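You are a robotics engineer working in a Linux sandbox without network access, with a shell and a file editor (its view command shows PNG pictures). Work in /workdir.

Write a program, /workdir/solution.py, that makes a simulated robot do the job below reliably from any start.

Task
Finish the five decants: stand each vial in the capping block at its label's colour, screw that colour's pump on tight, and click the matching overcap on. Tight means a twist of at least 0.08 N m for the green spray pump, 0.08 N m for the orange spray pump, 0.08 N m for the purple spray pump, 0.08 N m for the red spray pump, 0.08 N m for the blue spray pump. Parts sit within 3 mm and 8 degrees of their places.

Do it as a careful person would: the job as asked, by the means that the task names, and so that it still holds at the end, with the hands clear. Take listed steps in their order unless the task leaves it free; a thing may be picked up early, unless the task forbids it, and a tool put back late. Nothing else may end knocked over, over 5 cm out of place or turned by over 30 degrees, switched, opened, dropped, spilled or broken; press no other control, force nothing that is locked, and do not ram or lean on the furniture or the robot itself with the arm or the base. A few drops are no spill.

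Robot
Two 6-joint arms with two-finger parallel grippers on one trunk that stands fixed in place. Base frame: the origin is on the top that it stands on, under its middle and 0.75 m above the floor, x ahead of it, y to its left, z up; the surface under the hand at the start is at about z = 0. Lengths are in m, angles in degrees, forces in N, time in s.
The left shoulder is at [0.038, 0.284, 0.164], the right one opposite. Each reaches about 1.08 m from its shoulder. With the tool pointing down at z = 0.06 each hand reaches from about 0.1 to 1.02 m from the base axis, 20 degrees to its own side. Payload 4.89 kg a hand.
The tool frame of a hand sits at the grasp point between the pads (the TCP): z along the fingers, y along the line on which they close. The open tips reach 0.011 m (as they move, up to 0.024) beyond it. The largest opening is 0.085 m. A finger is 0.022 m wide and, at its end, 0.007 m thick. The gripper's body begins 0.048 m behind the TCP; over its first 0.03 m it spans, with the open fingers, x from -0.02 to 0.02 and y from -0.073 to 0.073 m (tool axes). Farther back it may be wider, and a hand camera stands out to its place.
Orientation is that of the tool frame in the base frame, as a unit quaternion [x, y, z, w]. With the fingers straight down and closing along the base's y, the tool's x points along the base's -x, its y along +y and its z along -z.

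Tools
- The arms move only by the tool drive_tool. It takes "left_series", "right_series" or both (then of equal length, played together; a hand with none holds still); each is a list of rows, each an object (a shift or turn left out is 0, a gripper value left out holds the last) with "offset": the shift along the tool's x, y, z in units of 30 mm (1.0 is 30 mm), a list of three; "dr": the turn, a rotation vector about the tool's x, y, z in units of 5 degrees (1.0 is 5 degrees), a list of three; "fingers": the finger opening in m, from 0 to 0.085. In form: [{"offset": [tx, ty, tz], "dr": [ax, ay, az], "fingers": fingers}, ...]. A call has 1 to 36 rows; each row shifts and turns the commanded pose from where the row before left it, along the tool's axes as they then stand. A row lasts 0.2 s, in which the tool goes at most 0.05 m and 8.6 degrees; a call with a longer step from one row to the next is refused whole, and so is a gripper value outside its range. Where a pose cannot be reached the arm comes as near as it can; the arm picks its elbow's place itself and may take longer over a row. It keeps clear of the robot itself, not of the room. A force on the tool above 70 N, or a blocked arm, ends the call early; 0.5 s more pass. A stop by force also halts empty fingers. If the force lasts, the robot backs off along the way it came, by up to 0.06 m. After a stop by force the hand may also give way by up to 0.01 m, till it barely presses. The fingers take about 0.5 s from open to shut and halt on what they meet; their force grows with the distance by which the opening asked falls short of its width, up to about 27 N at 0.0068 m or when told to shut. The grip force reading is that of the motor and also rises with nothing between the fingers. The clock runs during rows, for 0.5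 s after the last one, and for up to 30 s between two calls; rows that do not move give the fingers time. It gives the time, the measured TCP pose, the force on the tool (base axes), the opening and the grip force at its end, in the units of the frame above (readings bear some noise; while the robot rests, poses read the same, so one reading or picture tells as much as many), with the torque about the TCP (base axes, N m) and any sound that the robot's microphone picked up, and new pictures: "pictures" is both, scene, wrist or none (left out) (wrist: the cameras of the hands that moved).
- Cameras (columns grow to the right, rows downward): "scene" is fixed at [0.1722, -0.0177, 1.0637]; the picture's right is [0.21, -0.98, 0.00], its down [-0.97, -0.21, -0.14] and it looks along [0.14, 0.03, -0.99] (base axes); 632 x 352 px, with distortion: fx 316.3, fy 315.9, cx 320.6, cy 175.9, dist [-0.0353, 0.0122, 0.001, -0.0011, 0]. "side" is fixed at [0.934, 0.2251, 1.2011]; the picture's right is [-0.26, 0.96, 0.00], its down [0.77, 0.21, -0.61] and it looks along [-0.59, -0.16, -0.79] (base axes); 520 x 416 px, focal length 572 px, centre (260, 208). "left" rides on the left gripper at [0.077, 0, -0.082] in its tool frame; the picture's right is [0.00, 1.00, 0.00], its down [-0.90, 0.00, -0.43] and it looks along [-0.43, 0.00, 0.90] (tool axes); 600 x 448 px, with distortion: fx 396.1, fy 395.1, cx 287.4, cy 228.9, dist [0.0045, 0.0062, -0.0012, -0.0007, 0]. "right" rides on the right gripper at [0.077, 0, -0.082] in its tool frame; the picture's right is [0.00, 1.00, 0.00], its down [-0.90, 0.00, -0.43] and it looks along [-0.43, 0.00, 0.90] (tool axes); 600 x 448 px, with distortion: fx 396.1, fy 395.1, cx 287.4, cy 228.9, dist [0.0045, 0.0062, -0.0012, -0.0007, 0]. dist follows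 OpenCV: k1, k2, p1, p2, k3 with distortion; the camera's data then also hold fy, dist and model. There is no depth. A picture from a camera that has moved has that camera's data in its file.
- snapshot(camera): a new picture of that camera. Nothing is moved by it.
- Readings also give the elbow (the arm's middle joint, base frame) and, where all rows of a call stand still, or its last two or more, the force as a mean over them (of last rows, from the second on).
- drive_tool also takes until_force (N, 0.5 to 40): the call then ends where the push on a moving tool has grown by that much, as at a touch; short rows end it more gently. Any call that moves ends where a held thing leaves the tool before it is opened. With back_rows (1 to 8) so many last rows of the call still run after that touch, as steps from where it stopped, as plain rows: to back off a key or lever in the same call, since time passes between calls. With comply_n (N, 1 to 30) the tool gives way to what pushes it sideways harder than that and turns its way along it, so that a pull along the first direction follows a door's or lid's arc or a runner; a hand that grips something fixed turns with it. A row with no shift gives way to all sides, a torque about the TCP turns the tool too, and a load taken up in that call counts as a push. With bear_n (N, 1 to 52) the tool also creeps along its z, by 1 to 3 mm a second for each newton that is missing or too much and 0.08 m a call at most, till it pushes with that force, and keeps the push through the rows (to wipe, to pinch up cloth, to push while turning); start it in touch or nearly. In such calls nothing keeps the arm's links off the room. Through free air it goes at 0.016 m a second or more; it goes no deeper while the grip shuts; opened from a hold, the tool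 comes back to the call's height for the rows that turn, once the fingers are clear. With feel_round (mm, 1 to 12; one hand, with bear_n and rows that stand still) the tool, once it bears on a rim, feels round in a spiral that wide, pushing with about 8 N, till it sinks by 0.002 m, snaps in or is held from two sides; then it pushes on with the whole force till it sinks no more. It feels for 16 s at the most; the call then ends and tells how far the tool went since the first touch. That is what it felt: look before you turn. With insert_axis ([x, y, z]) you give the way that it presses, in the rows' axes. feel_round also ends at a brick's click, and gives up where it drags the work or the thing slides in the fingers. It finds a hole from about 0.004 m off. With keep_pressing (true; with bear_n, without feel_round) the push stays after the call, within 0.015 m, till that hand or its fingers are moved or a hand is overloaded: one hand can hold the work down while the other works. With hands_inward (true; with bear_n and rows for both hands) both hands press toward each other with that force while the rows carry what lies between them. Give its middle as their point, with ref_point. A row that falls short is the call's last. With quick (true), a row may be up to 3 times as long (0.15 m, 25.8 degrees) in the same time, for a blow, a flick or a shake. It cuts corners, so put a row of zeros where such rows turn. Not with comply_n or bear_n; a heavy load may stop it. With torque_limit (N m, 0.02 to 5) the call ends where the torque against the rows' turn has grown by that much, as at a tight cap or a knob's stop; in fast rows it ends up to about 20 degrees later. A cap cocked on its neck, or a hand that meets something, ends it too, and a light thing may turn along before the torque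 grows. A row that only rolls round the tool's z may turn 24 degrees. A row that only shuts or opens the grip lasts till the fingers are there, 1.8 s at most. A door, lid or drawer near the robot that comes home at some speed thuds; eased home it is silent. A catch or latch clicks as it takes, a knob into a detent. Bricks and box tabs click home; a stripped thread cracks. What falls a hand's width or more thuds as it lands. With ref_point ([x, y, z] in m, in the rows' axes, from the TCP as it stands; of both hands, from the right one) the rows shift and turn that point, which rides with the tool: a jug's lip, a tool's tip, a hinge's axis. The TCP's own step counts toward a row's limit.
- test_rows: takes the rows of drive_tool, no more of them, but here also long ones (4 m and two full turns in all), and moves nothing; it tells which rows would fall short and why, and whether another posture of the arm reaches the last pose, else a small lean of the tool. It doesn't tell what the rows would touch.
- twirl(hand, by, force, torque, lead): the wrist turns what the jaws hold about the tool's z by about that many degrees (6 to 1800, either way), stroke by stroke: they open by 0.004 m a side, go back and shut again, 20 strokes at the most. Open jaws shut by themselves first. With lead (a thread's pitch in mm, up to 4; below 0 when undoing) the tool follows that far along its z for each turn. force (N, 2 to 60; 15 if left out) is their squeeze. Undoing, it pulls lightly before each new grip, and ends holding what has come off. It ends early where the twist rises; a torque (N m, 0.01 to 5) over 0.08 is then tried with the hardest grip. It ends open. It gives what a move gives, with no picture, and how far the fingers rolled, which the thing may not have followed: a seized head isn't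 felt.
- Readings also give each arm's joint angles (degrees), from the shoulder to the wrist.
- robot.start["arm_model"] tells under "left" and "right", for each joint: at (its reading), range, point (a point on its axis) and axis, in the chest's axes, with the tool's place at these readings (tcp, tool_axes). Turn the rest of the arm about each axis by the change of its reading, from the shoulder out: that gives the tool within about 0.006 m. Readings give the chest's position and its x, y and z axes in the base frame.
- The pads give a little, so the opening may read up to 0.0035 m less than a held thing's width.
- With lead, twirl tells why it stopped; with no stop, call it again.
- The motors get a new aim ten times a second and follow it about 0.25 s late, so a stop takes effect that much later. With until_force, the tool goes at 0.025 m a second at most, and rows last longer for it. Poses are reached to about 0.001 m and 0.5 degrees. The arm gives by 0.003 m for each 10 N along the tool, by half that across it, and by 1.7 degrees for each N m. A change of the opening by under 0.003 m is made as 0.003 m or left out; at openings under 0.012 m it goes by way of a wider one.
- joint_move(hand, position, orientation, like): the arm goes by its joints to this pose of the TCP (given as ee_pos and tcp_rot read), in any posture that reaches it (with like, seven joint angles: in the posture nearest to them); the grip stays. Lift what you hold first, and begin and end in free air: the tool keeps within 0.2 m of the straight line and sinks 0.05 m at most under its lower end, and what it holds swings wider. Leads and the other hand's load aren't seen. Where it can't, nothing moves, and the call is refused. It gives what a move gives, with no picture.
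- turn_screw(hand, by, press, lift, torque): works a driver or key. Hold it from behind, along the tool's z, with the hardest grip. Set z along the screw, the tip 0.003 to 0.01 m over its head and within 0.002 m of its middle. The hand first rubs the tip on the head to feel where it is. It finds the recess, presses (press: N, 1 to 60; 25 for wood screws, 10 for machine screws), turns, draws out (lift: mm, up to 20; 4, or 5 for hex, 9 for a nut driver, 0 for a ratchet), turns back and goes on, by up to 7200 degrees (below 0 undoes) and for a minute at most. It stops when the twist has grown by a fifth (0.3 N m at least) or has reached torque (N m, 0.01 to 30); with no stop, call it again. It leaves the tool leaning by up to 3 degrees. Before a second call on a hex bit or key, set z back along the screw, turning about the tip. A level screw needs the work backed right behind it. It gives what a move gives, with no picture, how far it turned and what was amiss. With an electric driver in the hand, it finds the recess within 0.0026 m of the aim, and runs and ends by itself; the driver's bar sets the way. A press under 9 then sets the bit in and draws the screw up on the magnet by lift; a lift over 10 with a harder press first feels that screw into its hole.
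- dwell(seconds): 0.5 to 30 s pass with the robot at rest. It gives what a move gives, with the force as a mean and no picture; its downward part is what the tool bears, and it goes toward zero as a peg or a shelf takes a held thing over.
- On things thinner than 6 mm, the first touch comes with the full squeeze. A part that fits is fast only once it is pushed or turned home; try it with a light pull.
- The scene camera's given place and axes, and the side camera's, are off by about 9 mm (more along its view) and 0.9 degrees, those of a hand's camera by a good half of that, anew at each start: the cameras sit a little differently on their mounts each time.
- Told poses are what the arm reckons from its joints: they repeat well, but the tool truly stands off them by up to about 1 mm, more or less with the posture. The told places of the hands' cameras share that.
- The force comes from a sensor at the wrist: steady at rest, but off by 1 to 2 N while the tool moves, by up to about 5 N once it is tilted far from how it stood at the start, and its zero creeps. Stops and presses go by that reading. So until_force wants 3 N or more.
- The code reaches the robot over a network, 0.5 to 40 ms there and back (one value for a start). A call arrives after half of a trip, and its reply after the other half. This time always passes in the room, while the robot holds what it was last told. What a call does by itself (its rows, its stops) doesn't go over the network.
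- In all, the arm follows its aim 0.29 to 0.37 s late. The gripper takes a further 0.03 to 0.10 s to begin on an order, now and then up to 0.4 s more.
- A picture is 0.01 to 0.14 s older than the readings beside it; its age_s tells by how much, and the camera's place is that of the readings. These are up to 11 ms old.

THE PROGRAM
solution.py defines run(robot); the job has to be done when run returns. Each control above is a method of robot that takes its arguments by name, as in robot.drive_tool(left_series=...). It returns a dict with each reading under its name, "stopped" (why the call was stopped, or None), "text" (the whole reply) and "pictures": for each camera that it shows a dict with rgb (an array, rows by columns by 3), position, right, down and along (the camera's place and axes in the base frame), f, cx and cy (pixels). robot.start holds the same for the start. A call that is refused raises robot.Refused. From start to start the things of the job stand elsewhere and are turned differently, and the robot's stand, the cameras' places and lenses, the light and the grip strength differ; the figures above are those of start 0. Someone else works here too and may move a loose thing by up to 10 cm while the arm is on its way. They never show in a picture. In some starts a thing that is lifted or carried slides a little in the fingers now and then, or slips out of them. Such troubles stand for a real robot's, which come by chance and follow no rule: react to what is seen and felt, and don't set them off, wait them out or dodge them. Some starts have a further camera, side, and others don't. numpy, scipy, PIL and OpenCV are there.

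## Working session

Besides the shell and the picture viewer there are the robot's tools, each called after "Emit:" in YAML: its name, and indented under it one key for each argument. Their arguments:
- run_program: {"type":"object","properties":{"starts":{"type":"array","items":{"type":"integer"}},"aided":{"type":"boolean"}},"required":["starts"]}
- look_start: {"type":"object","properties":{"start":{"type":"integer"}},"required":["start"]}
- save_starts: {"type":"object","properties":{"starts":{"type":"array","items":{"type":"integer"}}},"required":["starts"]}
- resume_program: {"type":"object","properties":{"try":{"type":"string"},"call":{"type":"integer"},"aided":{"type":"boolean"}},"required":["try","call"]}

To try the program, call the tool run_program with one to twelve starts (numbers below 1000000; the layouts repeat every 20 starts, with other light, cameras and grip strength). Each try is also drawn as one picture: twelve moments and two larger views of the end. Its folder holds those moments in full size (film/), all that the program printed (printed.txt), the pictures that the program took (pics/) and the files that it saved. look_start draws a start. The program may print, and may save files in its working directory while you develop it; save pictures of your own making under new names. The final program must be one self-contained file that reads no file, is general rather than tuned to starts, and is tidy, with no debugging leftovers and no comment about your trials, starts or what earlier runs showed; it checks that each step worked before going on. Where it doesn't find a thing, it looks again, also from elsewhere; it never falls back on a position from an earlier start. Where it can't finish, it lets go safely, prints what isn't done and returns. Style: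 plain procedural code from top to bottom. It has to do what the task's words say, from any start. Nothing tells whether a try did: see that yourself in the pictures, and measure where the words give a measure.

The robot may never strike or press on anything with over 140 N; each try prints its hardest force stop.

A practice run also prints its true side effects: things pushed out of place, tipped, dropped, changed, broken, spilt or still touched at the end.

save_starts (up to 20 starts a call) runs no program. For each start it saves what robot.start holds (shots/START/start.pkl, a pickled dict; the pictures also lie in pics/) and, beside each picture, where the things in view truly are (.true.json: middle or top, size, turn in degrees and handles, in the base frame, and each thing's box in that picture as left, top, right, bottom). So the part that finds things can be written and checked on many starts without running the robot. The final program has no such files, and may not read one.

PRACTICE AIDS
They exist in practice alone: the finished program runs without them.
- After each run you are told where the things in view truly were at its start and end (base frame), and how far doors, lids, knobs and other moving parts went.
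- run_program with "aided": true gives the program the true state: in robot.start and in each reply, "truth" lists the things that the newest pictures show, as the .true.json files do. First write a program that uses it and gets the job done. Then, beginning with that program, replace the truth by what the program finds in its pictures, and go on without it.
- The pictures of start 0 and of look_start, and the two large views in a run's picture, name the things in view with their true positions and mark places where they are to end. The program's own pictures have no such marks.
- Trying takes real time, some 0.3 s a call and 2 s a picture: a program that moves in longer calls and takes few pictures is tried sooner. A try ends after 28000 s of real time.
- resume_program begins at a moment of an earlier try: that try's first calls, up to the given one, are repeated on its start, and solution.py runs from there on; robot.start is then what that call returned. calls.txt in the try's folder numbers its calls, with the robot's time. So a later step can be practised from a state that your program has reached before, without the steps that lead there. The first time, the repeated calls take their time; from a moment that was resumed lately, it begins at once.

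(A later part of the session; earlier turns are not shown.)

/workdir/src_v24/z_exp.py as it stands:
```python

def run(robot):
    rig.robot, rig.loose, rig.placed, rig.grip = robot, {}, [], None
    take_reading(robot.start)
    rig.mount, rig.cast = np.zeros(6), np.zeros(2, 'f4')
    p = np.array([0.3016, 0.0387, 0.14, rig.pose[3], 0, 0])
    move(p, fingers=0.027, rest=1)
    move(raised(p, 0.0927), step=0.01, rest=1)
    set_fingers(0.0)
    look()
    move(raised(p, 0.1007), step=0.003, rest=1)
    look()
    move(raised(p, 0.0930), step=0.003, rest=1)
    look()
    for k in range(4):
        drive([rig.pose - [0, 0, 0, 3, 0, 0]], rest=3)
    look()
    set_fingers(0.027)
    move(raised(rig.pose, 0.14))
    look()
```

```bash
cd /workdir; cat src/a_head.py src/b_motion.py src/c_camera.py src/d_block.py
```

```text
"""Finish five decants: vials into the capping block, pumps screwed tight, overcaps clicked on.

The right hand does the work and finds everything with its own camera; the left arm is folded
out of its way. A pose is [x, y, z, yaw, tilt, roll]: yaw is the heading of the tool's x axis (the
camera's side) and a negative tilt leans the hand toward that side.
"""
from itertools import combinations
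from types import SimpleNamespace

import cv2
import numpy as np
from scipy.optimize import least_squares
from scipy.spatial.transform import Rotation

COLOURS = ('green', 'orange', 'purple', 'red', 'blue')
# Each colour is a region bounded by lines p * log(R/G) + q * log(G/B) > r.
COLOUR_BOUNDS = {'green': ((-0.95, 0.3, 0.14), (0, 1, 0.15)),
                 'orange': ((0, 1, 0.55), (1, 0, 0.33), (-0.65, 0.75, 0.05)),
                 'purple': ((0, -1, 0.1), (1, 0, 0.13), (-0.4, -0.9, 0.0)),
                 'red': ((1, 0, 0.52), (0.55, -0.83, 0.0), (0, 1, -0.12)),
                 'blue': ((0, -1, 0.12), (-1, 0, -0.11))}

# The parts, measured up from a vial's foot, a pump's collar and an overcap's rim.
VIAL_HALF = 0.0105
LABEL = (0.0091, 0.0243, 0.0436)  # half width, lower and upper edge
SECTIONS = {'pump': ((0.0064, 0.0, 0.0102), (0.0055, 0.0102, 0.0145), (0.0046, 0.0145, 0.024)),
            'overcap': ((0.0079, 0.0, 0.0262), (0.0072, 0.0262, 0.027))}  # radius, from, to

REST_LEVELS = {'vial': (0.0, 0.006, 0.012), 'pump': (0.040,), 'overcap': (0.020,)}
RADIUS = {'vial': 0.013, 'pump': 0.0064, 'overcap': 0.0079}
# How each is taken: height of the pinch on it, tilt of the hand and opening of the fingers.
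GRASPS = {'vial': (0.0385, -15, 0.034), 'pump': (0.0142, 0, 0.025), 'overcap': (0.020, 0, 0.027)}
# The level at which each sits in its decant, and how far above a seat it is clear of it.
SEAT_LEVEL = {'vial': 0.012, 'pump': 0.0617, 'overcap': 0.060}
ENTRY = {'vial': 0.028, 'pump': 0.044, 'overcap': 0.032}
SEAT_TOLERANCE = {'vial': 0.008, 'pump': 0.0022, 'overcap': 0.013}
SNUG, TIGHT, WELL_TIGHT = 0.06, 0.10, 0.125  # N m as read; the margin covers the drift of the sensor
LEAST_TINT = {'vial': 0.13, 'pump': 0.5, 'overcap': 0.5}
SURVEY_SIGHT = {'vial': (-32, 0.27), 'pump': (-8, 0.27), 'overcap': (-8, 0.27)}  # tilt, distance

# The capping block: a row of pockets with a coloured patch on either side of each.
BLOCK_TOP, PITCH = 0.032, 0.043
PATCH_OFFSET, PATCH_HALF = 0.0225, (0.016, 0.00625)

CAMERA_MOUNT = np.array([0.077, 0.0, -0.082])
# Place along the block, yaw, tilt and distance of each view that the camera is calibrated from.
CALIBRATION_VIEWS = ((-0.07, 130, 0, 0.24), (0.08, 170, -10, 0.25), (-0.08, 200, 10, 0.22),
                     (0.08, 240, 10, 0.21), (-0.08, 270, -10, 0.23), (0.07, 310, 0, 0.21),
                     (-0.06, 360, 8, 0.23), (0.0, 270, 0, 0.21))
TRAVEL_Z = 0.165
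FINGERTIPS, PINCH = 0.0234, 0.012
# The low outer corners of the camera and of the gripper's body, in the tool frame.
HAND_CORNERS = np.array([[0.102, 0.025, -0.057], [0.102, -0.025, -0.057]]
                        + [[x, y, -0.06] for x in (-0.02, 0.02) for y in (-0.07, 0.07)])
UP = np.array([0.0, 0.0, 1.0])

rig = SimpleNamespace()


class Trouble(Exception):
    """A step did not come off."""


# ---------------------------------------------------------------- moving

def attitude(pose):
    return Rotation.from_euler('ZYX', [pose[3], -pose[4], 180 + pose[5]], degrees=True)


def upright(yaw):
    return Rotation.from_euler('z', yaw, degrees=True)


def wrap(angle, period=360):
    return (angle + period / 2) % period - period / 2


def heading(yaw):
    return np.array([np.cos(np.radians(yaw)), np.sin(np.radians(yaw)), 0.0])


def tool_frame(hand='right'):
    return np.array(rig.reply[hand + '_ee_pos']), Rotation.from_quat(rig.reply[hand + '_tcp_rot'])


def pose_of(place, turn, yaw):
    """The pose of a tool frame, its yaw counted as near to the given one as it can be."""
    spin, pitch, roll = turn.as_euler('ZYX', degrees=True)
    return np.array([*place, yaw + wrap(spin - yaw), -pitch, wrap(roll - 180)])


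def tool_pose():
    """The measured pose; its yaw counts whole turns as the wrist does."""
    joints = rig.reply['right_joint angles']
    return pose_of(*tool_frame(), 180 + joints[0] - joints[6])


def raised(pose, z):
    return np.array([*pose[:2], z, *pose[3:]])


def shifted(pose, shift):
    return np.array([*pose[:3] + shift, *pose[3:]])


def way(start, stops, step=0.04, turn=7.0):
    """Poses, one a row, along straight legs through the stops; each leg eases in and out."""
    poses = []
    for stop in stops:
        leg = np.asarray(stop, float) - start
        size = max(np.linalg.norm(leg[:3]) / step, np.linalg.norm(leg[3:]) / turn)
        count = int(np.ceil(size)) + (size > 1)
        shares = np.ones(max(count, 1))
        shares[[0, -1]] = 0.5
        poses += [start + leg * share for share in np.cumsum(shares) / shares.sum()]
        start = start + leg
    return poses


def rows_through(frame, poses):
    place, turn = frame
    rows = []
    for pose in poses:
        next_place, next_turn = pose[:3], attitude(pose)
        rows.append({'offset': (turn.inv().apply(next_place - place) / 0.03).tolist(),
                     'dr': ((turn.inv() * next_turn).as_rotvec(degrees=True) / 5).tolist()})
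        place, turn = next_place, next_turn
    return rows


def reachable(stops):
    poses = way(rig.pose, stops, step=0.2, turn=60.0)
    rows = rows_through(rig.aim, poses)
    return 'every row is in reach' in rig.robot.test_rows(right_series=rows)['text']


def take_reading(reply):
    """Carry on from where the tool is found to be."""
    rig.reply = reply
    rig.aim, rig.pose = tool_frame(), tool_pose()
    return reply


def drive(poses, fingers=None, rest=0, **options):
    """Play the poses, keeping track of the pose that the arm was last told."""
    rows = rows_through(rig.aim, poses) + [{} for _ in range(rest)]
    if fingers is not None:
        rows[0]['fingers'] = fingers
    for first in range(0, len(rows), 36):
        rig.reply = rig.robot.drive_tool(right_series=rows[first:first + 36], **options)
        rig.snapped |= 'snap' in rig.reply['text'].partition('heard')[2]
        if rig.reply['stopped'] or 'out of reach' in rig.reply['text'] or 'bear_n' in options:
            return take_reading(rig.reply)
    if poses:
        rig.pose = np.array(poses[-1])
        rig.aim = rig.pose[:3], attitude(rig.pose)
    return rig.reply


def move(*stops, step=0.04, fingers=None, rest=0):
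    """Go through free air, and take the drift out of the tracked aim on arrival."""
    reply = drive(way(rig.pose, stops, step), fingers, rest)
    place, turn = tool_frame()
    if reply['stopped'] or np.linalg.norm(place - stops[-1][:3]) > 0.006:
        take_reading(reply)
        raise Trouble('the hand did not get through: %s' % (reply['stopped'] or 'out of reach'))
    slack = (rig.aim[1].inv() * turn).as_rotvec()
    rig.aim = (rig.aim[0] + 0.2 * (place - rig.aim[0]),
               rig.aim[1] * Rotation.from_rotvec(0.2 * slack))


def route(goal):
    """Stops that lead to the goal over the top of everything, or None."""
    for height in (TRAVEL_Z, TRAVEL_Z + 0.07):
        here = raised(rig.pose, max(height, rig.pose[2]))
        there = raised(goal, max(height, goal[2]))
        detour = (here + there) / 2
        detour[0], detour[2] = max(detour[0], 0.27), max(detour[2], 0.22)
        for stops in ([here, there, goal], [here, detour, there, goal]):
            if reachable(stops):
                return stops
    return None


def travel(goal, fingers=None):
    stops = route(goal)
    if stops is None:
        raise Trouble('no way to %s' % np.round(goal, 3))
    move(*stops, fingers=fingers, rest=1)


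def set_fingers(opening):
    return drive([], opening, rest=1)['right_grip_width']


def creep(goal, force, step=0.004):
    """Go straight to the goal or to a touch; tells whether it touched."""
    reply = drive(way(rig.pose, [goal], step), until_force=force)
    if reply['stopped'] and 'left the tool' in reply['stopped']:
        raise Trouble('it slipped out of the fingers')
    return bool(reply['stopped'])


def make_room():
    """Raise both hands over the clutter and fold the left arm up and away."""
    move(raised(rig.pose, max(rig.pose[2], 0.33)))
    start = np.array([*rig.reply['left_ee_pos'], 180, 0, 0])
    stops = [raised(start, 0.42), [0.5, 0.25, 0.45, 180, 0, 0], [0.33, 0.15, 0.70, 155, -80, 0]]
    rows = rows_through(tool_frame('left'), way(start, stops))
    for first in range(0, len(rows), 36):
        rig.reply = rig.robot.drive_tool(left_series=rows[first:first + 36])


# ---------------------------------------------------------------- the hand camera

def camera_view(picture):
    """A picture with the camera's nominal place and axes at that moment."""
    left, _, right = np.linalg.svd(np.stack([picture[k] for k in ('right', 'down', 'along')], 1))
    place, turn = tool_frame()
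    lens = np.array([[picture['f'], 0, picture['cx']],
                     [0, picture.get('fy', picture['f']), picture['cy']], [0, 0, 1]])
    return SimpleNamespace(rgb=np.asarray(picture['rgb'], 'f4'), colours={}, lens=lens,
                           dist=np.array(picture.get('dist', np.zeros(5)), float),
                           place=place + turn.apply(CAMERA_MOUNT), axes=left @ right,
                           tcp=place, turn=turn)


def remounted(view, mount):
    """The view with the camera shifted and turned on its mount."""
    return SimpleNamespace(**{**vars(view), 'place': view.place + view.axes @ mount[:3],
                              'axes': view.axes @ cv2.Rodrigues(mount[3:6])[0]})


def look():
    return remounted(camera_view(rig.robot.snapshot(camera='right')['pictures']['right']),
                     rig.mount)


def viewpoint(target, yaw, tilt, distance):
    """The pose from which the camera sees the target just above the fingers."""
    pose = np.array([0, 0, 0, yaw, tilt, 0], float)
    sight = np.array([-0.30, 0, 0.954])
    pose[:3] = target - attitude(pose).apply(CAMERA_MOUNT + distance * sight)
    return pose


def project(view, points):
    local = (points - view.place) @ view.axes
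    x, y = (local[..., i] / np.maximum(local[..., 2], 1e-3) for i in (0, 1))
    k1, k2, p1, p2 = view.dist[:4]
    r2 = np.minimum(x * x + y * y, 2.0)
    gain = 1 + k1 * r2 + k2 * r2 * r2
    bent = np.stack([x * gain + 2 * p1 * x * y + p2 * (r2 + 2 * x * x),
                     y * gain + 2 * p2 * x * y + p1 * (r2 + 2 * y * y)], -1)
    return bent * view.lens.diagonal()[:2] + view.lens[:2, 2]


def on_level(view, pixels, z):
    """Where the rays through these pixels meet the level z."""
    flat = cv2.undistortPoints(np.array(pixels, float).reshape(-1, 1, 2), view.lens, view.dist)
    rays = np.c_[flat[:, 0], np.ones(len(flat))] @ view.axes.T
    return view.place + rays * (z - view.place[2]) / np.minimum(rays[:, 2:], -0.05)


def sample(image, pixels):
    grid = pixels.reshape(len(pixels), -1, 2).astype('f4')
    values = cv2.remap(image, grid, None, cv2.INTER_LINEAR, borderMode=cv2.BORDER_REPLICATE)
    return values.reshape(pixels.shape[:-1] + image.shape[2:])


def in_frame(view, pixels, margin=6):
    size = np.array(view.rgb.shape[1::-1])
    return ((pixels > margin) & (pixels < size - margin)).all(-1)


def tints(rgb):
    logs = np.log(rgb + 6)
    return logs[..., :2] - logs[..., 1:]


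def evidence(view, colour):
    """How much each pixel looks like the colour, from -1 to 1."""
    if colour not in view.colours:
        tint = tints(cv2.GaussianBlur(view.rgb, (0, 0), 0.7)) - rig.cast
        margin = np.min([tint @ np.float32([p, q]) - r for p, q, r in COLOUR_BOUNDS[colour]], 0)
        view.colours[colour] = np.tanh(margin / 0.12).astype('f4')
    return view.colours[colour]


def blobs(view, colour):
    mask = cv2.morphologyEx((evidence(view, colour) > 0).astype('u1'), cv2.MORPH_OPEN,
                            np.ones((3, 3), 'u1'))
    outlines = cv2.findContours(mask, cv2.RETR_EXTERNAL, cv2.CHAIN_APPROX_NONE)[0]
    return [outline[:, 0] for outline in outlines if cv2.contourArea(outline) > 20]


def find_edges(view, colour, points, normals, tangents, reach):
    """Where the colour ends across each edge point: pixels, pixel normals and which are clear."""
    pixels = project(view, points)
    along = project(view, points + 1e-4 * tangents) - pixels
    along /= np.linalg.norm(along, axis=1, keepdims=True) + 1e-12
    across = along[:, ::-1] * [1, -1]
    across *= np.sign(((project(view, points + 1e-4 * normals) - pixels) * across).sum(1))[:, None]
    steps = np.arange(-reach - 2, reach + 2.01, 0.25)
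    grid = (pixels[:, None, None] + steps[:, None, None] * across[:, None, None]
            + np.arange(-1, 2)[:, None] * along[:, None, None])
    shade = sample(view.rgb, grid).mean(2)
    likeness = sample(evidence(view, colour), grid).mean(2)
    gate = np.clip(0.2 + likeness[:, :-16] - likeness[:, 16:], 0, 1)
    change = np.linalg.norm(shade[:, 5:-11] - shade[:, 11:-5], axis=2) * gate
    peak, strength = change.argmax(1), change.max(1)
    weight = np.clip(change - 0.5 * strength[:, None], 0, None)
    weight *= abs(np.arange(change.shape[1]) - peak[:, None]) < 8
    shift = weight @ steps[8:-8] / (weight.sum(1) + 1e-9)
    clear = (strength > 3) & in_frame(view, pixels) & (peak > 0) & (peak < change.shape[1] - 1)
    return pixels + shift[:, None] * across, across, clear


# ---------------------------------------------------------------- the capping block

def on_block(block, points):
    """Block coordinates to the base frame; a block is [x, y, z of its top, yaw]."""
    return upright(block[3]).apply(points) + block[:3]


def pocket(colour):
    return on_block(rig.block, [(rig.order.index(colour) - 2) * PITCH, 0, 0])


def patch_blobs(view):
    """Colour, pixel and place of whatever has a patch's colour and about its size."""
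    found = []
    for colour in COLOURS:
        for outline in blobs(view, colour):
            flat = on_level(view, outline, BLOCK_TOP)[:, :2].astype('f4')
            middle, sides, _ = cv2.minAreaRect(flat * 1000)
            if 8 < min(sides) < 17 and 24 < max(sides) < 39:
                found.append((colour, np.array(middle) / 1000))
    return found


def read_block(view):
    """The block's rough pose and the order of its colours, if all of it is in view."""
    found = patch_blobs(view)
    pockets = [(a[0], (a[1] + b[1]) / 2) for a, b in combinations(found, 2) if a[0] == b[0]
               and abs(np.linalg.norm(a[1] - b[1]) / (2 * PATCH_OFFSET) - 1) < 0.15]
    for (_, first), (_, last) in combinations(pockets, 2):
        if abs(np.linalg.norm(last - first) / (4 * PITCH) - 1) > 0.1:
            continue
        order = [colour for spot in np.linspace(first, last, 5) for colour, middle in pockets
                 if np.linalg.norm(middle - spot) < 0.008]
        if sorted(order) == sorted(COLOURS):
            yaw = np.degrees(np.arctan2(*(last - first)[::-1]))
            return np.array([*(first + last) / 2, BLOCK_TOP, yaw]), order
    return None


def patch_middles():
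    return [(colour, np.array([(k - 2) * PITCH, side * PATCH_OFFSET, 0]))
            for k, colour in enumerate(rig.order) for side in (-1, 1)]


def spot_block(view):
    """The block's rough pose from three or more patches, of both its rows, or None."""
    pairs = [(local, seen) for other, seen in patch_blobs(view)
             for colour, local in patch_middles() if other == colour]
    if len(pairs) < 3:
        return None
    local = np.array([complex(*p[0][:2]) for p in pairs])
    seen = np.array([complex(*p[1]) for p in pairs])
    best = np.zeros(len(pairs), bool)
    for i, j in combinations(range(len(pairs)), 2):
        if local[i] != local[j]:
            spin = (seen[i] - seen[j]) / (local[i] - local[j])
            agree = abs(seen[i] + spin * (local - local[i]) - seen) < 0.005
            if abs(abs(spin) - 1) < 0.1 and agree.sum() > best.sum():
                best = agree
    if best.sum() < 3 or np.ptp(local[best].imag) == 0:
        return None
    local, seen = local[best], seen[best]
    spin = np.vdot(local - local.mean(), seen - seen.mean())
    middle = seen.mean() - spin / abs(spin) * local.mean()
    return np.array([middle.real, middle.imag, BLOCK_TOP, np.angle(spin, deg=True)])


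def rectangle_edges(middle, axes, halves, counts):
    """Points along a rectangle's four edges, with their outward normals and tangents."""
    return [(middle + side * axes[i] * halves[i] + share * axes[1 - i] * halves[1 - i],
             side * axes[i], axes[1 - i])
            for i in (0, 1) for side in (-1, 1) for share in np.linspace(-0.75, 0.75, counts[i])]


def block_edges(view, block, reach):
    """The patch edges that show in the view: block points, pixels and pixel normals."""
    turn = upright(block[3])
    found = []
    for colour, middle in patch_middles():
        points, normals, tangents = np.stack(rectangle_edges(middle, np.eye(3), PATCH_HALF, (3, 7)), 1)
        pixels, across, clear = find_edges(view, colour, on_block(block, points),
                                           turn.apply(normals), turn.apply(tangents), reach)
        found.append((points[clear], pixels[clear], across[clear]))
    return [np.concatenate(column) for column in zip(*found)]


def edge_errors(view, block, edges):
    points, pixels, across = edges
    return ((project(view, on_block(block, points)) - pixels) * across).sum(1)


def fit_block(view, block):
    """The block's pose refined on its patch edges, or None if it is not about there."""
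    for reach in (6, 3):
        edges = block_edges(view, block, reach)
        if len(edges[0]) < 40:
            return None
        fit = least_squares(lambda b: np.r_[edge_errors(view, b, edges), (b[2] - BLOCK_TOP) / 5e-4],
                            block, loss='cauchy', f_scale=0.5, x_scale=[1e-3, 1e-3, 1e-3, 1])
        block = fit.x
    agree = abs(fit.fun[:-1]) < 0.7
    at_ends = abs(wrap(edges[0][:, 0], PITCH)) > 0.9 * PATCH_HALF[0]
    note('edges', agree.sum(), len(agree), (agree & at_ends).sum())
    return block if agree.mean() > 0.6 and (agree & at_ends).sum() >= 12 else None


def solve_mount(views):
    """The camera's shift and turn on its mount that make the views agree on the block."""
    blocks = [spot_block(view) for view in views]
    blocks = [None if b is None else fit_loosely(v, b) for v, b in zip(views, blocks)]
    used = [(view, block) for view, block in zip(views, blocks) if block is not None]
    if len(used) < 4:
        return None
    edges = [block_edges(remounted(view, fit[:6]), fit[6:], 3) for view, fit in used]

    def errors(x):
        return np.concatenate([edge_errors(remounted(view, x[:6]), x[6:], found)
                               for (view, _), found in zip(used, edges)]
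                              + [(x[8:9] - BLOCK_TOP) / 1e-4])

    fit = least_squares(errors, np.r_[np.zeros(6), used[-1][1][6:]], loss='soft_l1', f_scale=0.5,
                        x_scale=[1e-3] * 9 + [0.3])
    return fit.x if np.percentile(abs(fit.fun), 80) < 1.2 else None


def fit_loosely(view, block):
    """Mount and block together from one view: enough to tell where its patch edges lie."""
    x = np.r_[np.zeros(6), block]
    for reach in (7, 4):
        edges = block_edges(remounted(view, x[:6]), x[6:], reach)
        if len(edges[0]) < 40:
            return None
        x = least_squares(lambda y: np.r_[edge_errors(remounted(view, y[:6]), y[6:], edges),
                                          y[:6] / 0.02, (y[8] - BLOCK_TOP) / 0.01],
                          x, loss='soft_l1', f_scale=0.5, x_scale=[1e-3] * 9 + [0.3]).x
    return x


def colour_cast(views):
    """The tint that the camera gives to the grey between the pockets."""
    grey = on_block(rig.block, [[x * PITCH, y, 0] for x in (-1.5, -0.5, 0.5, 1.5)
                                for y in (-0.02, 0, 0.02)])
    shades = np.concatenate([sample(view.rgb, project(view, grey))[in_frame(view, project(view, grey))]
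                             for view in views])
    return np.median(tints(shades[np.argsort(shades.max(1))[:len(shades) // 2]]), 0)


def from_above(recognise, near):
    """Look down along the desk until the block is recognised."""
    for distance in (0.34, 0.42):
        for shift in (0, -0.1, 0.12, -0.22):
            stops = route(viewpoint(np.array([0.22, near + shift, BLOCK_TOP]), 180, 10, distance))
            if stops:
                move(*stops, rest=1)
                tag('above')
                found = recognise(look())
                if found is not None:
                    return found
    raise Trouble('the capping block is not to be seen')


def watch_block(stance, fingers=None):
    """Take up a stance that goes with the block, wherever that now is, and look from there."""
    for _ in range(3):
        label = DEV.tag  # dev
        travel(stance(), fingers)
        view = look()
        block = fit_block(view, rig.block)
        if block is not None:
            note('block', np.round((block - rig.block) * [1e3, 1e3, 1e3, 1], 2))
            rig.block = block
            return view
        old = rig.block  # dev
        rig.block = from_above(spot_block, rig.block[1])
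        note('NOTE block moved', np.round((rig.block - old) * [1e3, 1e3, 1e3, 1], 1))
        tag(label)
    raise Trouble('the capping block does not stay put')


def calibrate():
    """Find the block, and from all round it learn how the camera sits on its mount."""
    for _ in range(3):
        rig.mount, rig.cast = np.zeros(6), np.zeros(2, 'f4')
        rig.block, rig.order = from_above(read_block, 0.1)
        views = []
        for along, yaw, tilt, distance in CALIBRATION_VIEWS:
            pose = viewpoint(on_block(rig.block, [along, 0, 0]), yaw, tilt, distance)
            if route(pose):
                travel(pose)
                views.append(look())
        solved = solve_mount(views)
        if solved is not None:
            rig.mount, rig.block = solved[:6], solved[6:]
            rig.cast = colour_cast([remounted(view, rig.mount) for view in views])
            return
    raise Trouble('the views of the capping block do not agree')
```

```bash
cd /workdir; cat src/e_parts.py src/f_find.py
```

```text
# ---------------------------------------------------------------- vials, pumps and overcaps

def part_at(kind, colour, place, turn):
    return SimpleNamespace(kind=kind, colour=colour, place=np.array(place, float), turn=turn)


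def coloured_middle(kind):
    return UP * (np.mean(LABEL[1:]) if kind == 'vial' else SECTIONS[kind][-1][2] / 2)


def middle_of(part):
    return part.place + part.turn.apply(coloured_middle(part.kind))


def surface(kind):
    """Points on a part's coloured faces, with normals as long as the area they stand for."""
    cells = []
    if kind == 'vial':
        half, low, high = LABEL
        shares = np.linspace(-0.83, 0.83, 6)
        for out in map(heading, (0, 90, 180, 270)):
            cells += [(out * VIAL_HALF + np.cross(UP, out) * half * a + UP * (high - low) / 2 * b
                       + coloured_middle(kind), out) for a in shares for b in shares]
        return np.stack(cells, 1)
    outs = [heading(angle) for angle in range(0, 360, 30)]
    for radius, low, high in SECTIONS[kind]:
        count = int(np.ceil((high - low) / 0.004))
        for z in low + (np.arange(count) + 0.5) * (high - low) / count:
            cells += [(out * radius + UP * z, out * radius * (high - low) / count / 2) for out in outs]
    for (radius, *ends), side in ((SECTIONS[kind][0], 0), (SECTIONS[kind][-1], 1)):
        cells += [(out * radius * share + UP * ends[side], UP * (2 * side - 1) * radius ** 2 / 8)
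                  for out in outs for share in (0.5, 0.87)]
    return np.stack(cells, 1)


def outline(kind, eye):
    """Points, normals and tangents of the edges where a part's colour ends, seen from the eye."""
    edges = []
    if kind == 'vial':
        half, low, high = LABEL
        for out in map(heading, (0, 90, 180, 270)):
            middle = out * VIAL_HALF + coloured_middle(kind)
            if (eye - middle) @ out > 0.25 * np.linalg.norm(eye - middle):
                edges += rectangle_edges(middle, (np.cross(UP, out), UP), (half, (high - low) / 2),
                                         (6, 8))
        return np.stack(edges, 1) if edges else np.zeros((3, 0, 3))
    bearing = np.degrees(np.arctan2(eye[1], eye[0]))
    for radius, low, high in SECTIONS[kind]:
        for out in map(heading, bearing + np.arange(0, 360, 12)):
            edges += [(out * radius + UP * z, out + UP * side, np.cross(UP, out))
                      for z, side in ((low, -1), (high, 1))]
        spread = np.degrees(np.arccos(min(radius / np.hypot(*eye[:2]), 1)))
        for out in map(heading, (bearing - spread, bearing + spread)):
            edges += [(out * radius + UP * z, out, UP) for z in np.arange(low + 0.001, high, 0.002)]
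    points, outs, tangents = np.stack(edges, 1)
    normals = np.cross(tangents, points - eye)
    normals *= (np.sign((normals * outs).sum(1)) / np.linalg.norm(normals, axis=1))[:, None]
    rays = points + 0.0003 * normals - eye
    nearest = -(rays[:, :2] @ eye[:2]) / (rays[:, :2] ** 2).sum(1)
    free = np.ones(len(rays), bool)
    for radius, low, high in SECTIONS[kind]:
        ends = np.sort((np.array([[low], [high]]) - eye[2]) / (rays[:, 2] + 1e-12), 0)
        free &= np.hypot(*(eye[:2] + np.clip(nearest, *ends)[:, None] * rays[:, :2]).T) > radius
    return points[free], normals[free], tangents[free]


def likeness(views, part, places, turns):
    """For many poses at once, how much of the part's colour lies where its faces would show."""
    points, normals = surface(part.kind)
    spins = turns.as_matrix().transpose(0, 2, 1)
    points, normals = points @ spins + places[:, None], normals @ spins
    total = np.zeros(len(places))
    for view in views:
        area = np.clip(((view.place - points) * normals).sum(2), 0, None)
        pixels = project(view, points)
        seen = sample(evidence(view, part.colour), pixels) * in_frame(view, pixels, 0)
        total += (area * seen).sum(1) / (area.sum(1).mean() + 1e-12)
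    return total / len(views)


def search(views, part, frame, spread, tries=500):
    """The best match near the part's pose; spread is in m and degrees along the frame's axes."""
    random = np.random.default_rng(0)
    middle = coloured_middle(part.kind)
    steps = random.uniform(-1, 1, (tries, 6))
    for scale in np.geomspace(0.25, 0.02, 8):
        turns = Rotation.from_rotvec(frame.apply(steps[:, 3:] * spread[3:]), degrees=True) * part.turn
        places = middle_of(part) + frame.apply(steps[:, :3] * spread[:3]) - turns.apply(middle)
        ranks = np.argsort(-likeness(views, part, places, turns))
        steps = steps[random.choice(ranks[:tries // 12], 250)] + random.normal(0, scale, (250, 6))
        steps = np.clip(steps, -1, 1)
    return part_at(part.kind, part.colour, places[ranks[0]], turns[ranks[0]])


def refine(views, part, prior, frame, trust):
    """Fit the part's outline to the pictures, trusting the prior pose to so many m and degrees.

    The result's support is the share of its outline that the pictures bear out.
    """
    def posed(x):
        turn = Rotation.from_rotvec(frame.apply(x[3:] * trust[3:]), degrees=True) * prior.turn
        middle = middle_of(prior) + frame.apply(x[:3] * trust[:3])
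        return middle - turn.apply(coloured_middle(part.kind)), turn

    def errors(x):
        place, turn = posed(x)
        return np.concatenate([((project(view, turn.apply(points) + place) - pixels) * across).sum(1)
                               for view, points, pixels, across in found] + [x])

    place, turn = part.place, part.turn
    x = np.r_[frame.inv().apply(middle_of(part) - middle_of(prior)),
              frame.inv().apply((turn * prior.turn.inv()).as_rotvec(degrees=True))] / trust
    for reach in (4, 3, 2):
        found, expected = [], 0
        for view in views:
            points, normals, tangents = outline(part.kind, turn.inv().apply(view.place - place))
            if len(points):
                pixels, across, clear = find_edges(view, part.colour, turn.apply(points) + place,
                                                   turn.apply(normals), turn.apply(tangents), reach)
                found.append((view, points[clear], pixels[clear], across[clear]))
                expected += in_frame(view, pixels).sum()
        x = least_squares(errors, x, loss='soft_l1', f_scale=0.5, x_scale='jac', max_nfev=15).x
        place, turn = posed(x)
    fitted = part_at(part.kind, part.colour, place, turn)
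    fitted.support = (abs(errors(x)[:-6]) < 0.9).sum() / max(expected, 25)
    return fitted



# ---------------------------------------------------------------- finding the parts

def lean(part):
    return np.degrees(np.arccos(np.clip(part.turn.apply(UP)[2], -1, 1)))


def seated(kind, colour):
    """The part as it should sit in its decant."""
    return part_at(kind, colour, [*pocket(colour)[:2], SEAT_LEVEL[kind]], upright(rig.block[3]))


def in_block(point):
    """Whether the point lies in the body of the block."""
    local = upright(-rig.block[3]).apply(point - rig.block[:3])
    return abs(local[0]) < 0.115 and abs(local[1]) < 0.037 and local[2] < 0.003


def colouring(views, part):
    """How well the part's colour shows on it, from -1 to 1, in the views that it lies in."""
    seeing = [view for view in views if in_frame(view, project(view, middle_of(part)), 15)]
    if len(seeing) < min(2, len(views)):
        return -1
    return likeness(seeing, part, part.place[None], Rotation.concatenate([part.turn]))[0]


def sightings(views, colour):
    """Points on which the views best agree that something small there has the colour."""
    haze = [cv2.GaussianBlur(evidence(view, colour), (0, 0), 4) for view in views]
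    spots = []
    for view in views:
        for rim in blobs(view, colour):
            if 0.005 < np.ptp(on_level(view, rim, 0.04), axis=0).max() < 0.06:
                ray = np.concatenate([on_level(view, rim.mean(0), z)
                                      for z in np.arange(0.004, 0.08, 0.002)])
                votes = sum(sample(image, project(other, ray))
                            for other, image in zip(views, haze) if other is not view)
                spots.append((votes.max(), ray[votes.argmax()]))
    kept = []
    for _, spot in sorted(spots, key=lambda vote: -vote[0]):
        if (spot[0] > 0.05 and not in_block(spot)
                and all(np.linalg.norm(spot - other) > 0.012 for other in kept)):
            kept.append(spot)
    return kept[:5]


def standing_near(views, kind, colour, spot):
    """The part upright near the spot, on a level where it can rest, or None."""
    level = upright(0)
    guess = part_at(kind, colour, spot - coloured_middle(kind), level)
    found = search(views, guess, level, np.array([0.014, 0.014, 0.014, 0, 0, 45 * (kind == 'vial')]))
    found = refine(views, found, found, level, np.array([0.003, 0.003, 0.003, 0.3, 0.3, 10]))
    rest = min(REST_LEVELS[kind], key=lambda z: abs(z - found.place[2]))
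    if abs(rest - found.place[2]) > 0.004:
        return None
    prior = part_at(kind, colour, [*found.place[:2], rest], found.turn)
    return refine(views, prior, prior, level, np.array([0.003, 0.003, 0.0001, 0.2, 0.2, 10]))


def leaning_near(views, kind, colour, spot):
    """The part near the spot, however it leans; None if that is its seat or its fellow's place."""
    level = upright(0)
    guess = part_at(kind, colour, spot - coloured_middle(kind), level)
    found = search(views, guess, level, np.array([0.014, 0.014, 0.014, 45, 45, 45 * (kind == 'vial')]),
                   tries=3000)
    found = search(views, found, level, np.array([0.003, 0.003, 0.003, 12, 12, 12]))
    found = refine(views, found, found, level, np.array([0.003, 0.003, 0.003, 10, 10, 10]))
    known = [rig.loose.get((other, colour)) or seated(other, colour) for other in GRASPS]
    if all(np.linalg.norm(middle_of(other) - middle_of(found)) > 0.007 for other in known):
        return found
    return None


def identify(views, kind, colour, fits):
    """The part as the views best bear it out, or None."""
    found = [fit(views, kind, colour, spot) for spot in sightings(views, colour) for fit in fits]
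    for part in found:  # dev
        if part:  # dev
            note('cand', kind, colour, np.round(part.place * 1e3, 1), 'lean %.0f' % lean(part), 's %.2f' % part.support, True, 'L %.2f' % colouring(views, part))
    found = [part for part in found if part and part.support > 0.5 and colouring(views, part) > 0.1]
    return max(found, key=lambda part: part.support - 0.1 * (lean(part) > 4), default=None)


def look_round(target, tilt, distance):
    """Views of the target from several sides."""
    yaws = (180, 225, 270, 315) if rig.pose[3] < 250 else (315, 270, 225, 180)
    views = []
    for yaw in yaws:
        stops = route(viewpoint(np.array([*target[:2], 0.04]), yaw, tilt, distance))
        if stops:
            move(*stops, fingers=0.085, rest=1)
            tag('survey')
            views.append(look())
    return views


def survey(kinds, colours):
    """Look along the desk on either side of the block until these parts are known."""
    side = 1 if 'vial' in kinds else -1
    for offset in (0.23, 0.13, 0.33, 0.0, -0.15, -0.3):
        missing = [(kind, colour) for kind in kinds for colour in colours
                   if (kind, colour) not in rig.loose]
        if not missing:
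            return
        views = look_round([0.255, rig.block[1] + side * offset], *SURVEY_SIGHT[kinds[0]])
        for kind, colour in missing * (len(views) > 1):
            part = identify(views, kind, colour, [standing_near])
            if part:
                rig.loose[kind, colour] = part


def find_again(kind, colour):
    """Find a part that is no longer as it was: under the hand, where it stood, then anywhere."""
    former = rig.loose.pop((kind, colour), None)
    for near in [rig.pose[:3]] + ([former.place] if former else []):
        views = look_round(near, SURVEY_SIGHT[kind][0], 0.23)
        part = len(views) > 1 and identify(views, kind, colour, [standing_near, leaning_near])
        if part:
            rig.loose[kind, colour] = part
            return
    survey([kind], [colour])
```

```bash
cd /workdir; cat src/h_cap.py src/z_main.py src/z_exp.py src/dev.py
```

```text
# ---------------------------------------------------------------- screwing and clicking

def over_axis(colour, z, yaw):
    return np.array([*pocket(colour)[:2], z, yaw, 0, 0])


def room_to_turn(colour, z, sweeps):
    """The yaws between which the hand can turn over the pocket with the most room."""
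    for sweep in sweeps:
        def cost(middle):
            return abs(middle - 235) * 5e-5 + max(overhang(over_axis(colour, z, middle + share * sweep))
                                                  for share in np.linspace(-0.5, 0.5, 7))
        for middle in sorted(range(130, 380, 20), key=cost):
            first, last = (over_axis(colour, z, middle + side * sweep / 2) for side in (1, -1))
            stops = route(raised(first, 0.14))
            if stops and reachable(stops + [first, last]):
                return first[3], last[3]
    raise Trouble('the hand has no room over the pocket')


def twist():
    return rig.reply['right_wrist_torque'][2]


def stroke(colour, z, last):
    """Grip the pump and turn it toward the last yaw; gives the greatest twist that it held."""
    zero, held = twist(), 0
    if abs(set_fingers(0.0) - 2 * RADIUS['pump']) > 0.003:
        raise Trouble('the fingers did not close on the pump')
    if drive(way(rig.pose, [over_axis(colour, z, last + 12)]), torque_limit=SNUG)['stopped']:
        log = []  # dev
        while held < WELL_TIGHT and rig.pose[3] > last + 4:
            drive([rig.pose - [0, 0, 0, 4, 0, 0]], rest=3)
            held = max(held, twist() - zero)
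            log.append(twist() - zero)  # dev
        note('resists', np.round(log, 2))
    return held


def screw_on(colour):
    """Turn the pump clockwise, stroke by stroke, until the wrist feels it tight."""
    z = SEAT_LEVEL['pump'] + GRASPS['pump'][0] + PINCH - 0.0005
    first, last = room_to_turn(colour, z, (140, 105, 70))
    tag('settle ' + colour)
    watch_block(lambda: over_axis(colour, 0.14, first), GRASPS['pump'][2])
    move(over_axis(colour, 0.12, first))
    if creep(over_axis(colour, z, first), 5, 0.005):
        raise Trouble('the fingers met something beside the pump')
    turned, twists = 0, np.zeros(1)
    while turned < 1000 and max(twists) < WELL_TIGHT and sum(twists > TIGHT) < 2:
        move(over_axis(colour, z, first), rest=3)
        twists = np.append(twists, stroke(colour, z - 0.0015, last))
        turned += first - rig.pose[3]
        note('turned %.0f' % turned, np.round(twists, 2))
        set_fingers(0.021)
    move(raised(rig.pose, 0.14), step=0.02)
    if max(twists) < TIGHT:
        raise Trouble('the pump does not come tight')


def click_on(colour):
    """Press the overcap home with the shut fingers; it has to be heard to snap."""
    home = SEAT_LEVEL['overcap'] + SECTIONS['overcap'][-1][2] + FINGERTIPS
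    yaw, _ = room_to_turn(colour, home, (0,))
    travel(over_axis(colour, 0.14, yaw), fingers=0.0)
    for force in (25, 32, 40):
        move(over_axis(colour, home + 0.016, yaw))
        creep(raised(rig.pose, home - 0.003), 3, 0.003)
        proud = tool_frame()[0][2] - home
        note('NOTE top %.1f' % (proud * 1e3))
        if proud < -0.0015:
            raise Trouble('the overcap is not on the pump')
        if proud > 0.005:
            drive([], rest=2, bear_n=4, feel_round=2)
            continue
        creep(raised(rig.pose, home - 0.016), force, 0.001)
        if rig.snapped:
            return move(raised(rig.pose, 0.14), step=0.02)
    raise Trouble('the overcap does not click on')


# ---------------------------------------------------------------- the job

def take_stock():
    """Find all the parts, and note how far the job's own things reach."""
    survey(['pump', 'overcap'], COLOURS)
    survey(['vial'], COLOURS)
    spots = np.array([part.place for part in rig.loose.values()] + [pocket(colour) for colour in COLOURS])
    rig.bounds = spots[:, 0].max() + 0.04, spots[:, 1].min() - 0.02, spots[:, 1].max() + 0.02


def fit_on(kind, colour, fasten):
    """Fetch a part, seat it in its decant and fasten it; whenever it is lost, find it anew."""
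    rig.snapped = False
    for tries_left in (4, 3, 2, 1, 0):
        try:
            if (kind, colour) in rig.loose:
                pick(kind, colour)
                place(kind, colour)
                del rig.loose[kind, colour]
            if not shows_in_place(kind, colour):
                raise Trouble('it does not show in its place')
            if fasten:
                fasten(colour)
            return rig.placed.append((kind, colour))
        except (Trouble, rig.robot.Refused) as trouble:
            print('%s %s: %s' % (colour, kind, trouble))
            note('TROUBLE', trouble)
            back_off()
            if tries_left:
                find_again(kind, colour)


def run(robot):
    rig.robot, rig.loose, rig.placed, rig.grip, rig.snapped = robot, {}, [], None, False
    take_reading(robot.start)
    try:
        make_room()
        calibrate()
        note('mount', np.round(rig.mount[:3] * 1e3, 2), np.round(np.degrees(rig.mount[3:]), 2), np.round(rig.block, 4), rig.order)
        take_stock()
        for kind, below, fasten in (('vial', None, None), ('pump', 'vial', screw_on),
                                    ('overcap', 'pump', click_on)):
            for colour in COLOURS:
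                if below is None or (below, colour) in rig.placed:
                    note('=====', kind, colour)
                    fit_on(kind, colour, fasten)
        travel(viewpoint(rig.block[:3], 230, -10, 0.3), fingers=0.085)
        tag('end'); look()  # dev
    except (Trouble, robot.Refused) as trouble:
        print('Stopped:', trouble)
        note('STOPPED', trouble)
    undone = ['%s %s' % (colour, kind) for colour in COLOURS for kind in GRASPS
              if (kind, colour) not in rig.placed]
    print('Not done: ' + ', '.join(undone) if undone else 'All five decants are finished.')


# ---------------------------------------------------------------- the job

def take_stock():
    """Find all the parts, and note how far the job's own things reach."""
    survey(['pump', 'overcap'], COLOURS)
    survey(['vial'], COLOURS)
    spots = np.array([part.place for part in rig.loose.values()] + [pocket(colour) for colour in COLOURS])
    rig.bounds = spots[:, 0].max() + 0.04, spots[:, 1].min() - 0.02, spots[:, 1].max() + 0.02


def fit_on(kind, colour, fasten):
    """Fetch a part, seat it in its decant and fasten it; whenever it is lost, find it anew."""
    rig.snapped = False
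    for tries_left in (4, 3, 2, 1, 0):
        try:
            if (kind, colour) in rig.loose:
                pick(kind, colour)
                place(kind, colour)
                del rig.loose[kind, colour]
            if not shows_in_place(kind, colour):
                raise Trouble('it does not show in its place')
            if fasten:
                fasten(colour)
            return rig.placed.append((kind, colour))
        except (Trouble, rig.robot.Refused) as trouble:
            print('%s %s: %s' % (colour, kind, trouble))
            note('TROUBLE', trouble)
            back_off()
            if tries_left:
                find_again(kind, colour)


def run(robot):
    rig.robot, rig.loose, rig.placed, rig.grip, rig.snapped = robot, {}, [], None, False
    take_reading(robot.start)
    FAKE = np.random.default_rng(int(abs(rig.pose[2]) * 1e5))
    try:
        make_room()
        calibrate()
        note('mount', np.round(rig.mount[:3] * 1e3, 2), np.round(np.degrees(rig.mount[3:]), 2), np.round(rig.block, 4), rig.order)
        take_stock()
        for kind, below, fasten in (('vial', None, None), ('pump', 'vial', screw_on),
                                    ('overcap', 'pump', click_on)):
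            for colour in COLOURS:
                if below is None or (below, colour) in rig.placed:
                    note('=====', kind, colour)
                    if colour == 'green':
                        a = FAKE.uniform(0, 6.28); d = FAKE.uniform(0.03, 0.1) * np.array([0.6 * np.cos(a), np.sin(a), 0]); t = upright(FAKE.uniform(-20, 20))
                        ps = [p for p in rig.loose.values() if p.kind == kind]; c = np.mean([p.place for p in ps], 0)
                        for p in ps: p.place = c + t.apply(p.place - c) + d; p.turn = t * p.turn
                        note('NOTE fake parts', np.round(d * 1e3))
                    if colour == 'red':
                        a = FAKE.uniform(0, 6.28); d = FAKE.uniform(0.03, 0.1) * np.array([0.6 * np.cos(a), np.sin(a), 0, 0]); d[3] = FAKE.uniform(-20, 20)
                        rig.block = rig.block + d
                        note('NOTE fake block', np.round(d * [1e3, 1e3, 1, 1]))
                    fit_on(kind, colour, fasten)
        travel(viewpoint(rig.block[:3], 230, -10, 0.3), fingers=0.085)
        tag('end'); look()  # dev
    except (Trouble, robot.Refused) as trouble:
        print('Stopped:', trouble)
        note('STOPPED', trouble)
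    undone = ['%s %s' % (colour, kind) for colour in COLOURS for kind in GRASPS
              if (kind, colour) not in rig.placed]
    print('Not done: ' + ', '.join(undone) if undone else 'All five decants are finished.')


# ================= development wrapper (not part of the final program)
import pickle as _pickle, time as _time, traceback as _tb
DEV = SimpleNamespace(n=0, truth={}, tag='', recs=[], log=None, shown={})
def note(*a): print('   >>', *a, file=DEV.log, flush=True)
def tag(t): DEV.tag = t
def _truth(r):
    for t in r.get('truth', []):
        DEV.truth[t['name']] = t
        key = (tuple(t['centre']), t['yaw'], t['tilt'])
        old = DEV.shown.get(t['name'])
        if old is None or np.abs(np.subtract(old[0], key[0])).max() > 0.0011 or abs(old[2] - key[2]) > 1 or abs(wrap(old[1] - key[1])) > 2:
            DEV.shown[t['name']] = key
            rel = ''
            if DEV.n and np.linalg.norm(np.array(t['centre']) - rig.reply['right_ee_pos']) < 0.05:
                rel = 'rel' + str(np.round((np.array(t['centre']) - rig.reply['right_ee_pos']) * 1e3, 1).tolist())
            print('      T', t['name'], np.round(np.array(t['centre']) * 1e3).astype(int).tolist(), t['yaw'], t['tilt'], rel, file=DEV.log)
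class _Proxy:
    def __init__(s, robot): s._r = robot; s.start = robot.start; s.Refused = robot.Refused
    def __getattr__(s, name):
        fn = getattr(s._r, name)
        def call(**k):
            r = fn(**k); DEV.n += 1
            if name == 'test_rows':
                if 'every row' not in r['text']: print(f"#{DEV.n} test", r['text'][:170].replace('\n', ' '), file=DEV.log)
            elif name == 'snapshot':
                print(f"#{DEV.n} pic {DEV.tag}", file=DEV.log); _truth(r)
                p = {a: b for a, b in r['pictures'][k['camera']].items() if a != 'rgb'}
                DEV.recs.append(dict(n=DEV.n, tag=DEV.tag, pic=p, reply={a: b for a, b in rig.reply.items() if a.startswith('right_')}, truth=r.get('truth'),
                                     mount=getattr(rig, 'mount', None), cast=getattr(rig, 'cast', None), block=getattr(rig, 'block', None), order=getattr(rig, 'order', None)))
                DEV.tag = ''
            else:
                M = Rotation.from_quat(r['right_tcp_rot']).as_matrix()
                extra = [l for l in r['text'].split('\n') if not l.startswith(('left_', 'right_', 'chest', 'clock', 'stopped')) and 'joints allow' not in l]
                opts = {a: b for a, b in k.items() if 'series' not in a and a != 'hand'}
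                print(f"#{DEV.n} {r['clock']:.0f}s {name[:5]} {opts or ''} {np.round(np.array(r['right_ee_pos']) * 1e3, 1).tolist()} yaw={np.degrees(np.arctan2(M[1, 0], M[0, 0])) % 360:.1f} z={np.round(np.degrees(M[:2, 2]), 1).tolist()} F={r['right_ft_force']} Tz={r['right_wrist_torque'][2]} w={r['right_grip_width'] * 1e3:.1f} {r['stopped'] or ''} {extra or ''}".replace(', ', ','), file=DEV.log, flush=True)
            return r
        return call
_run = run
def run(robot):
    DEV.log = open('log.txt', 'w'); t0 = _time.time(); _truth(robot.start)
    try:
        _run(_Proxy(robot))
    except Exception:
        print(_tb.format_exc()[-700:]); note(_tb.format_exc())
    finally:
        _pickle.dump(DEV.recs, open('recs.pkl', 'wb')); note('real time', round(_time.time() - t0), 'cpu', round(_time.process_time()))
```

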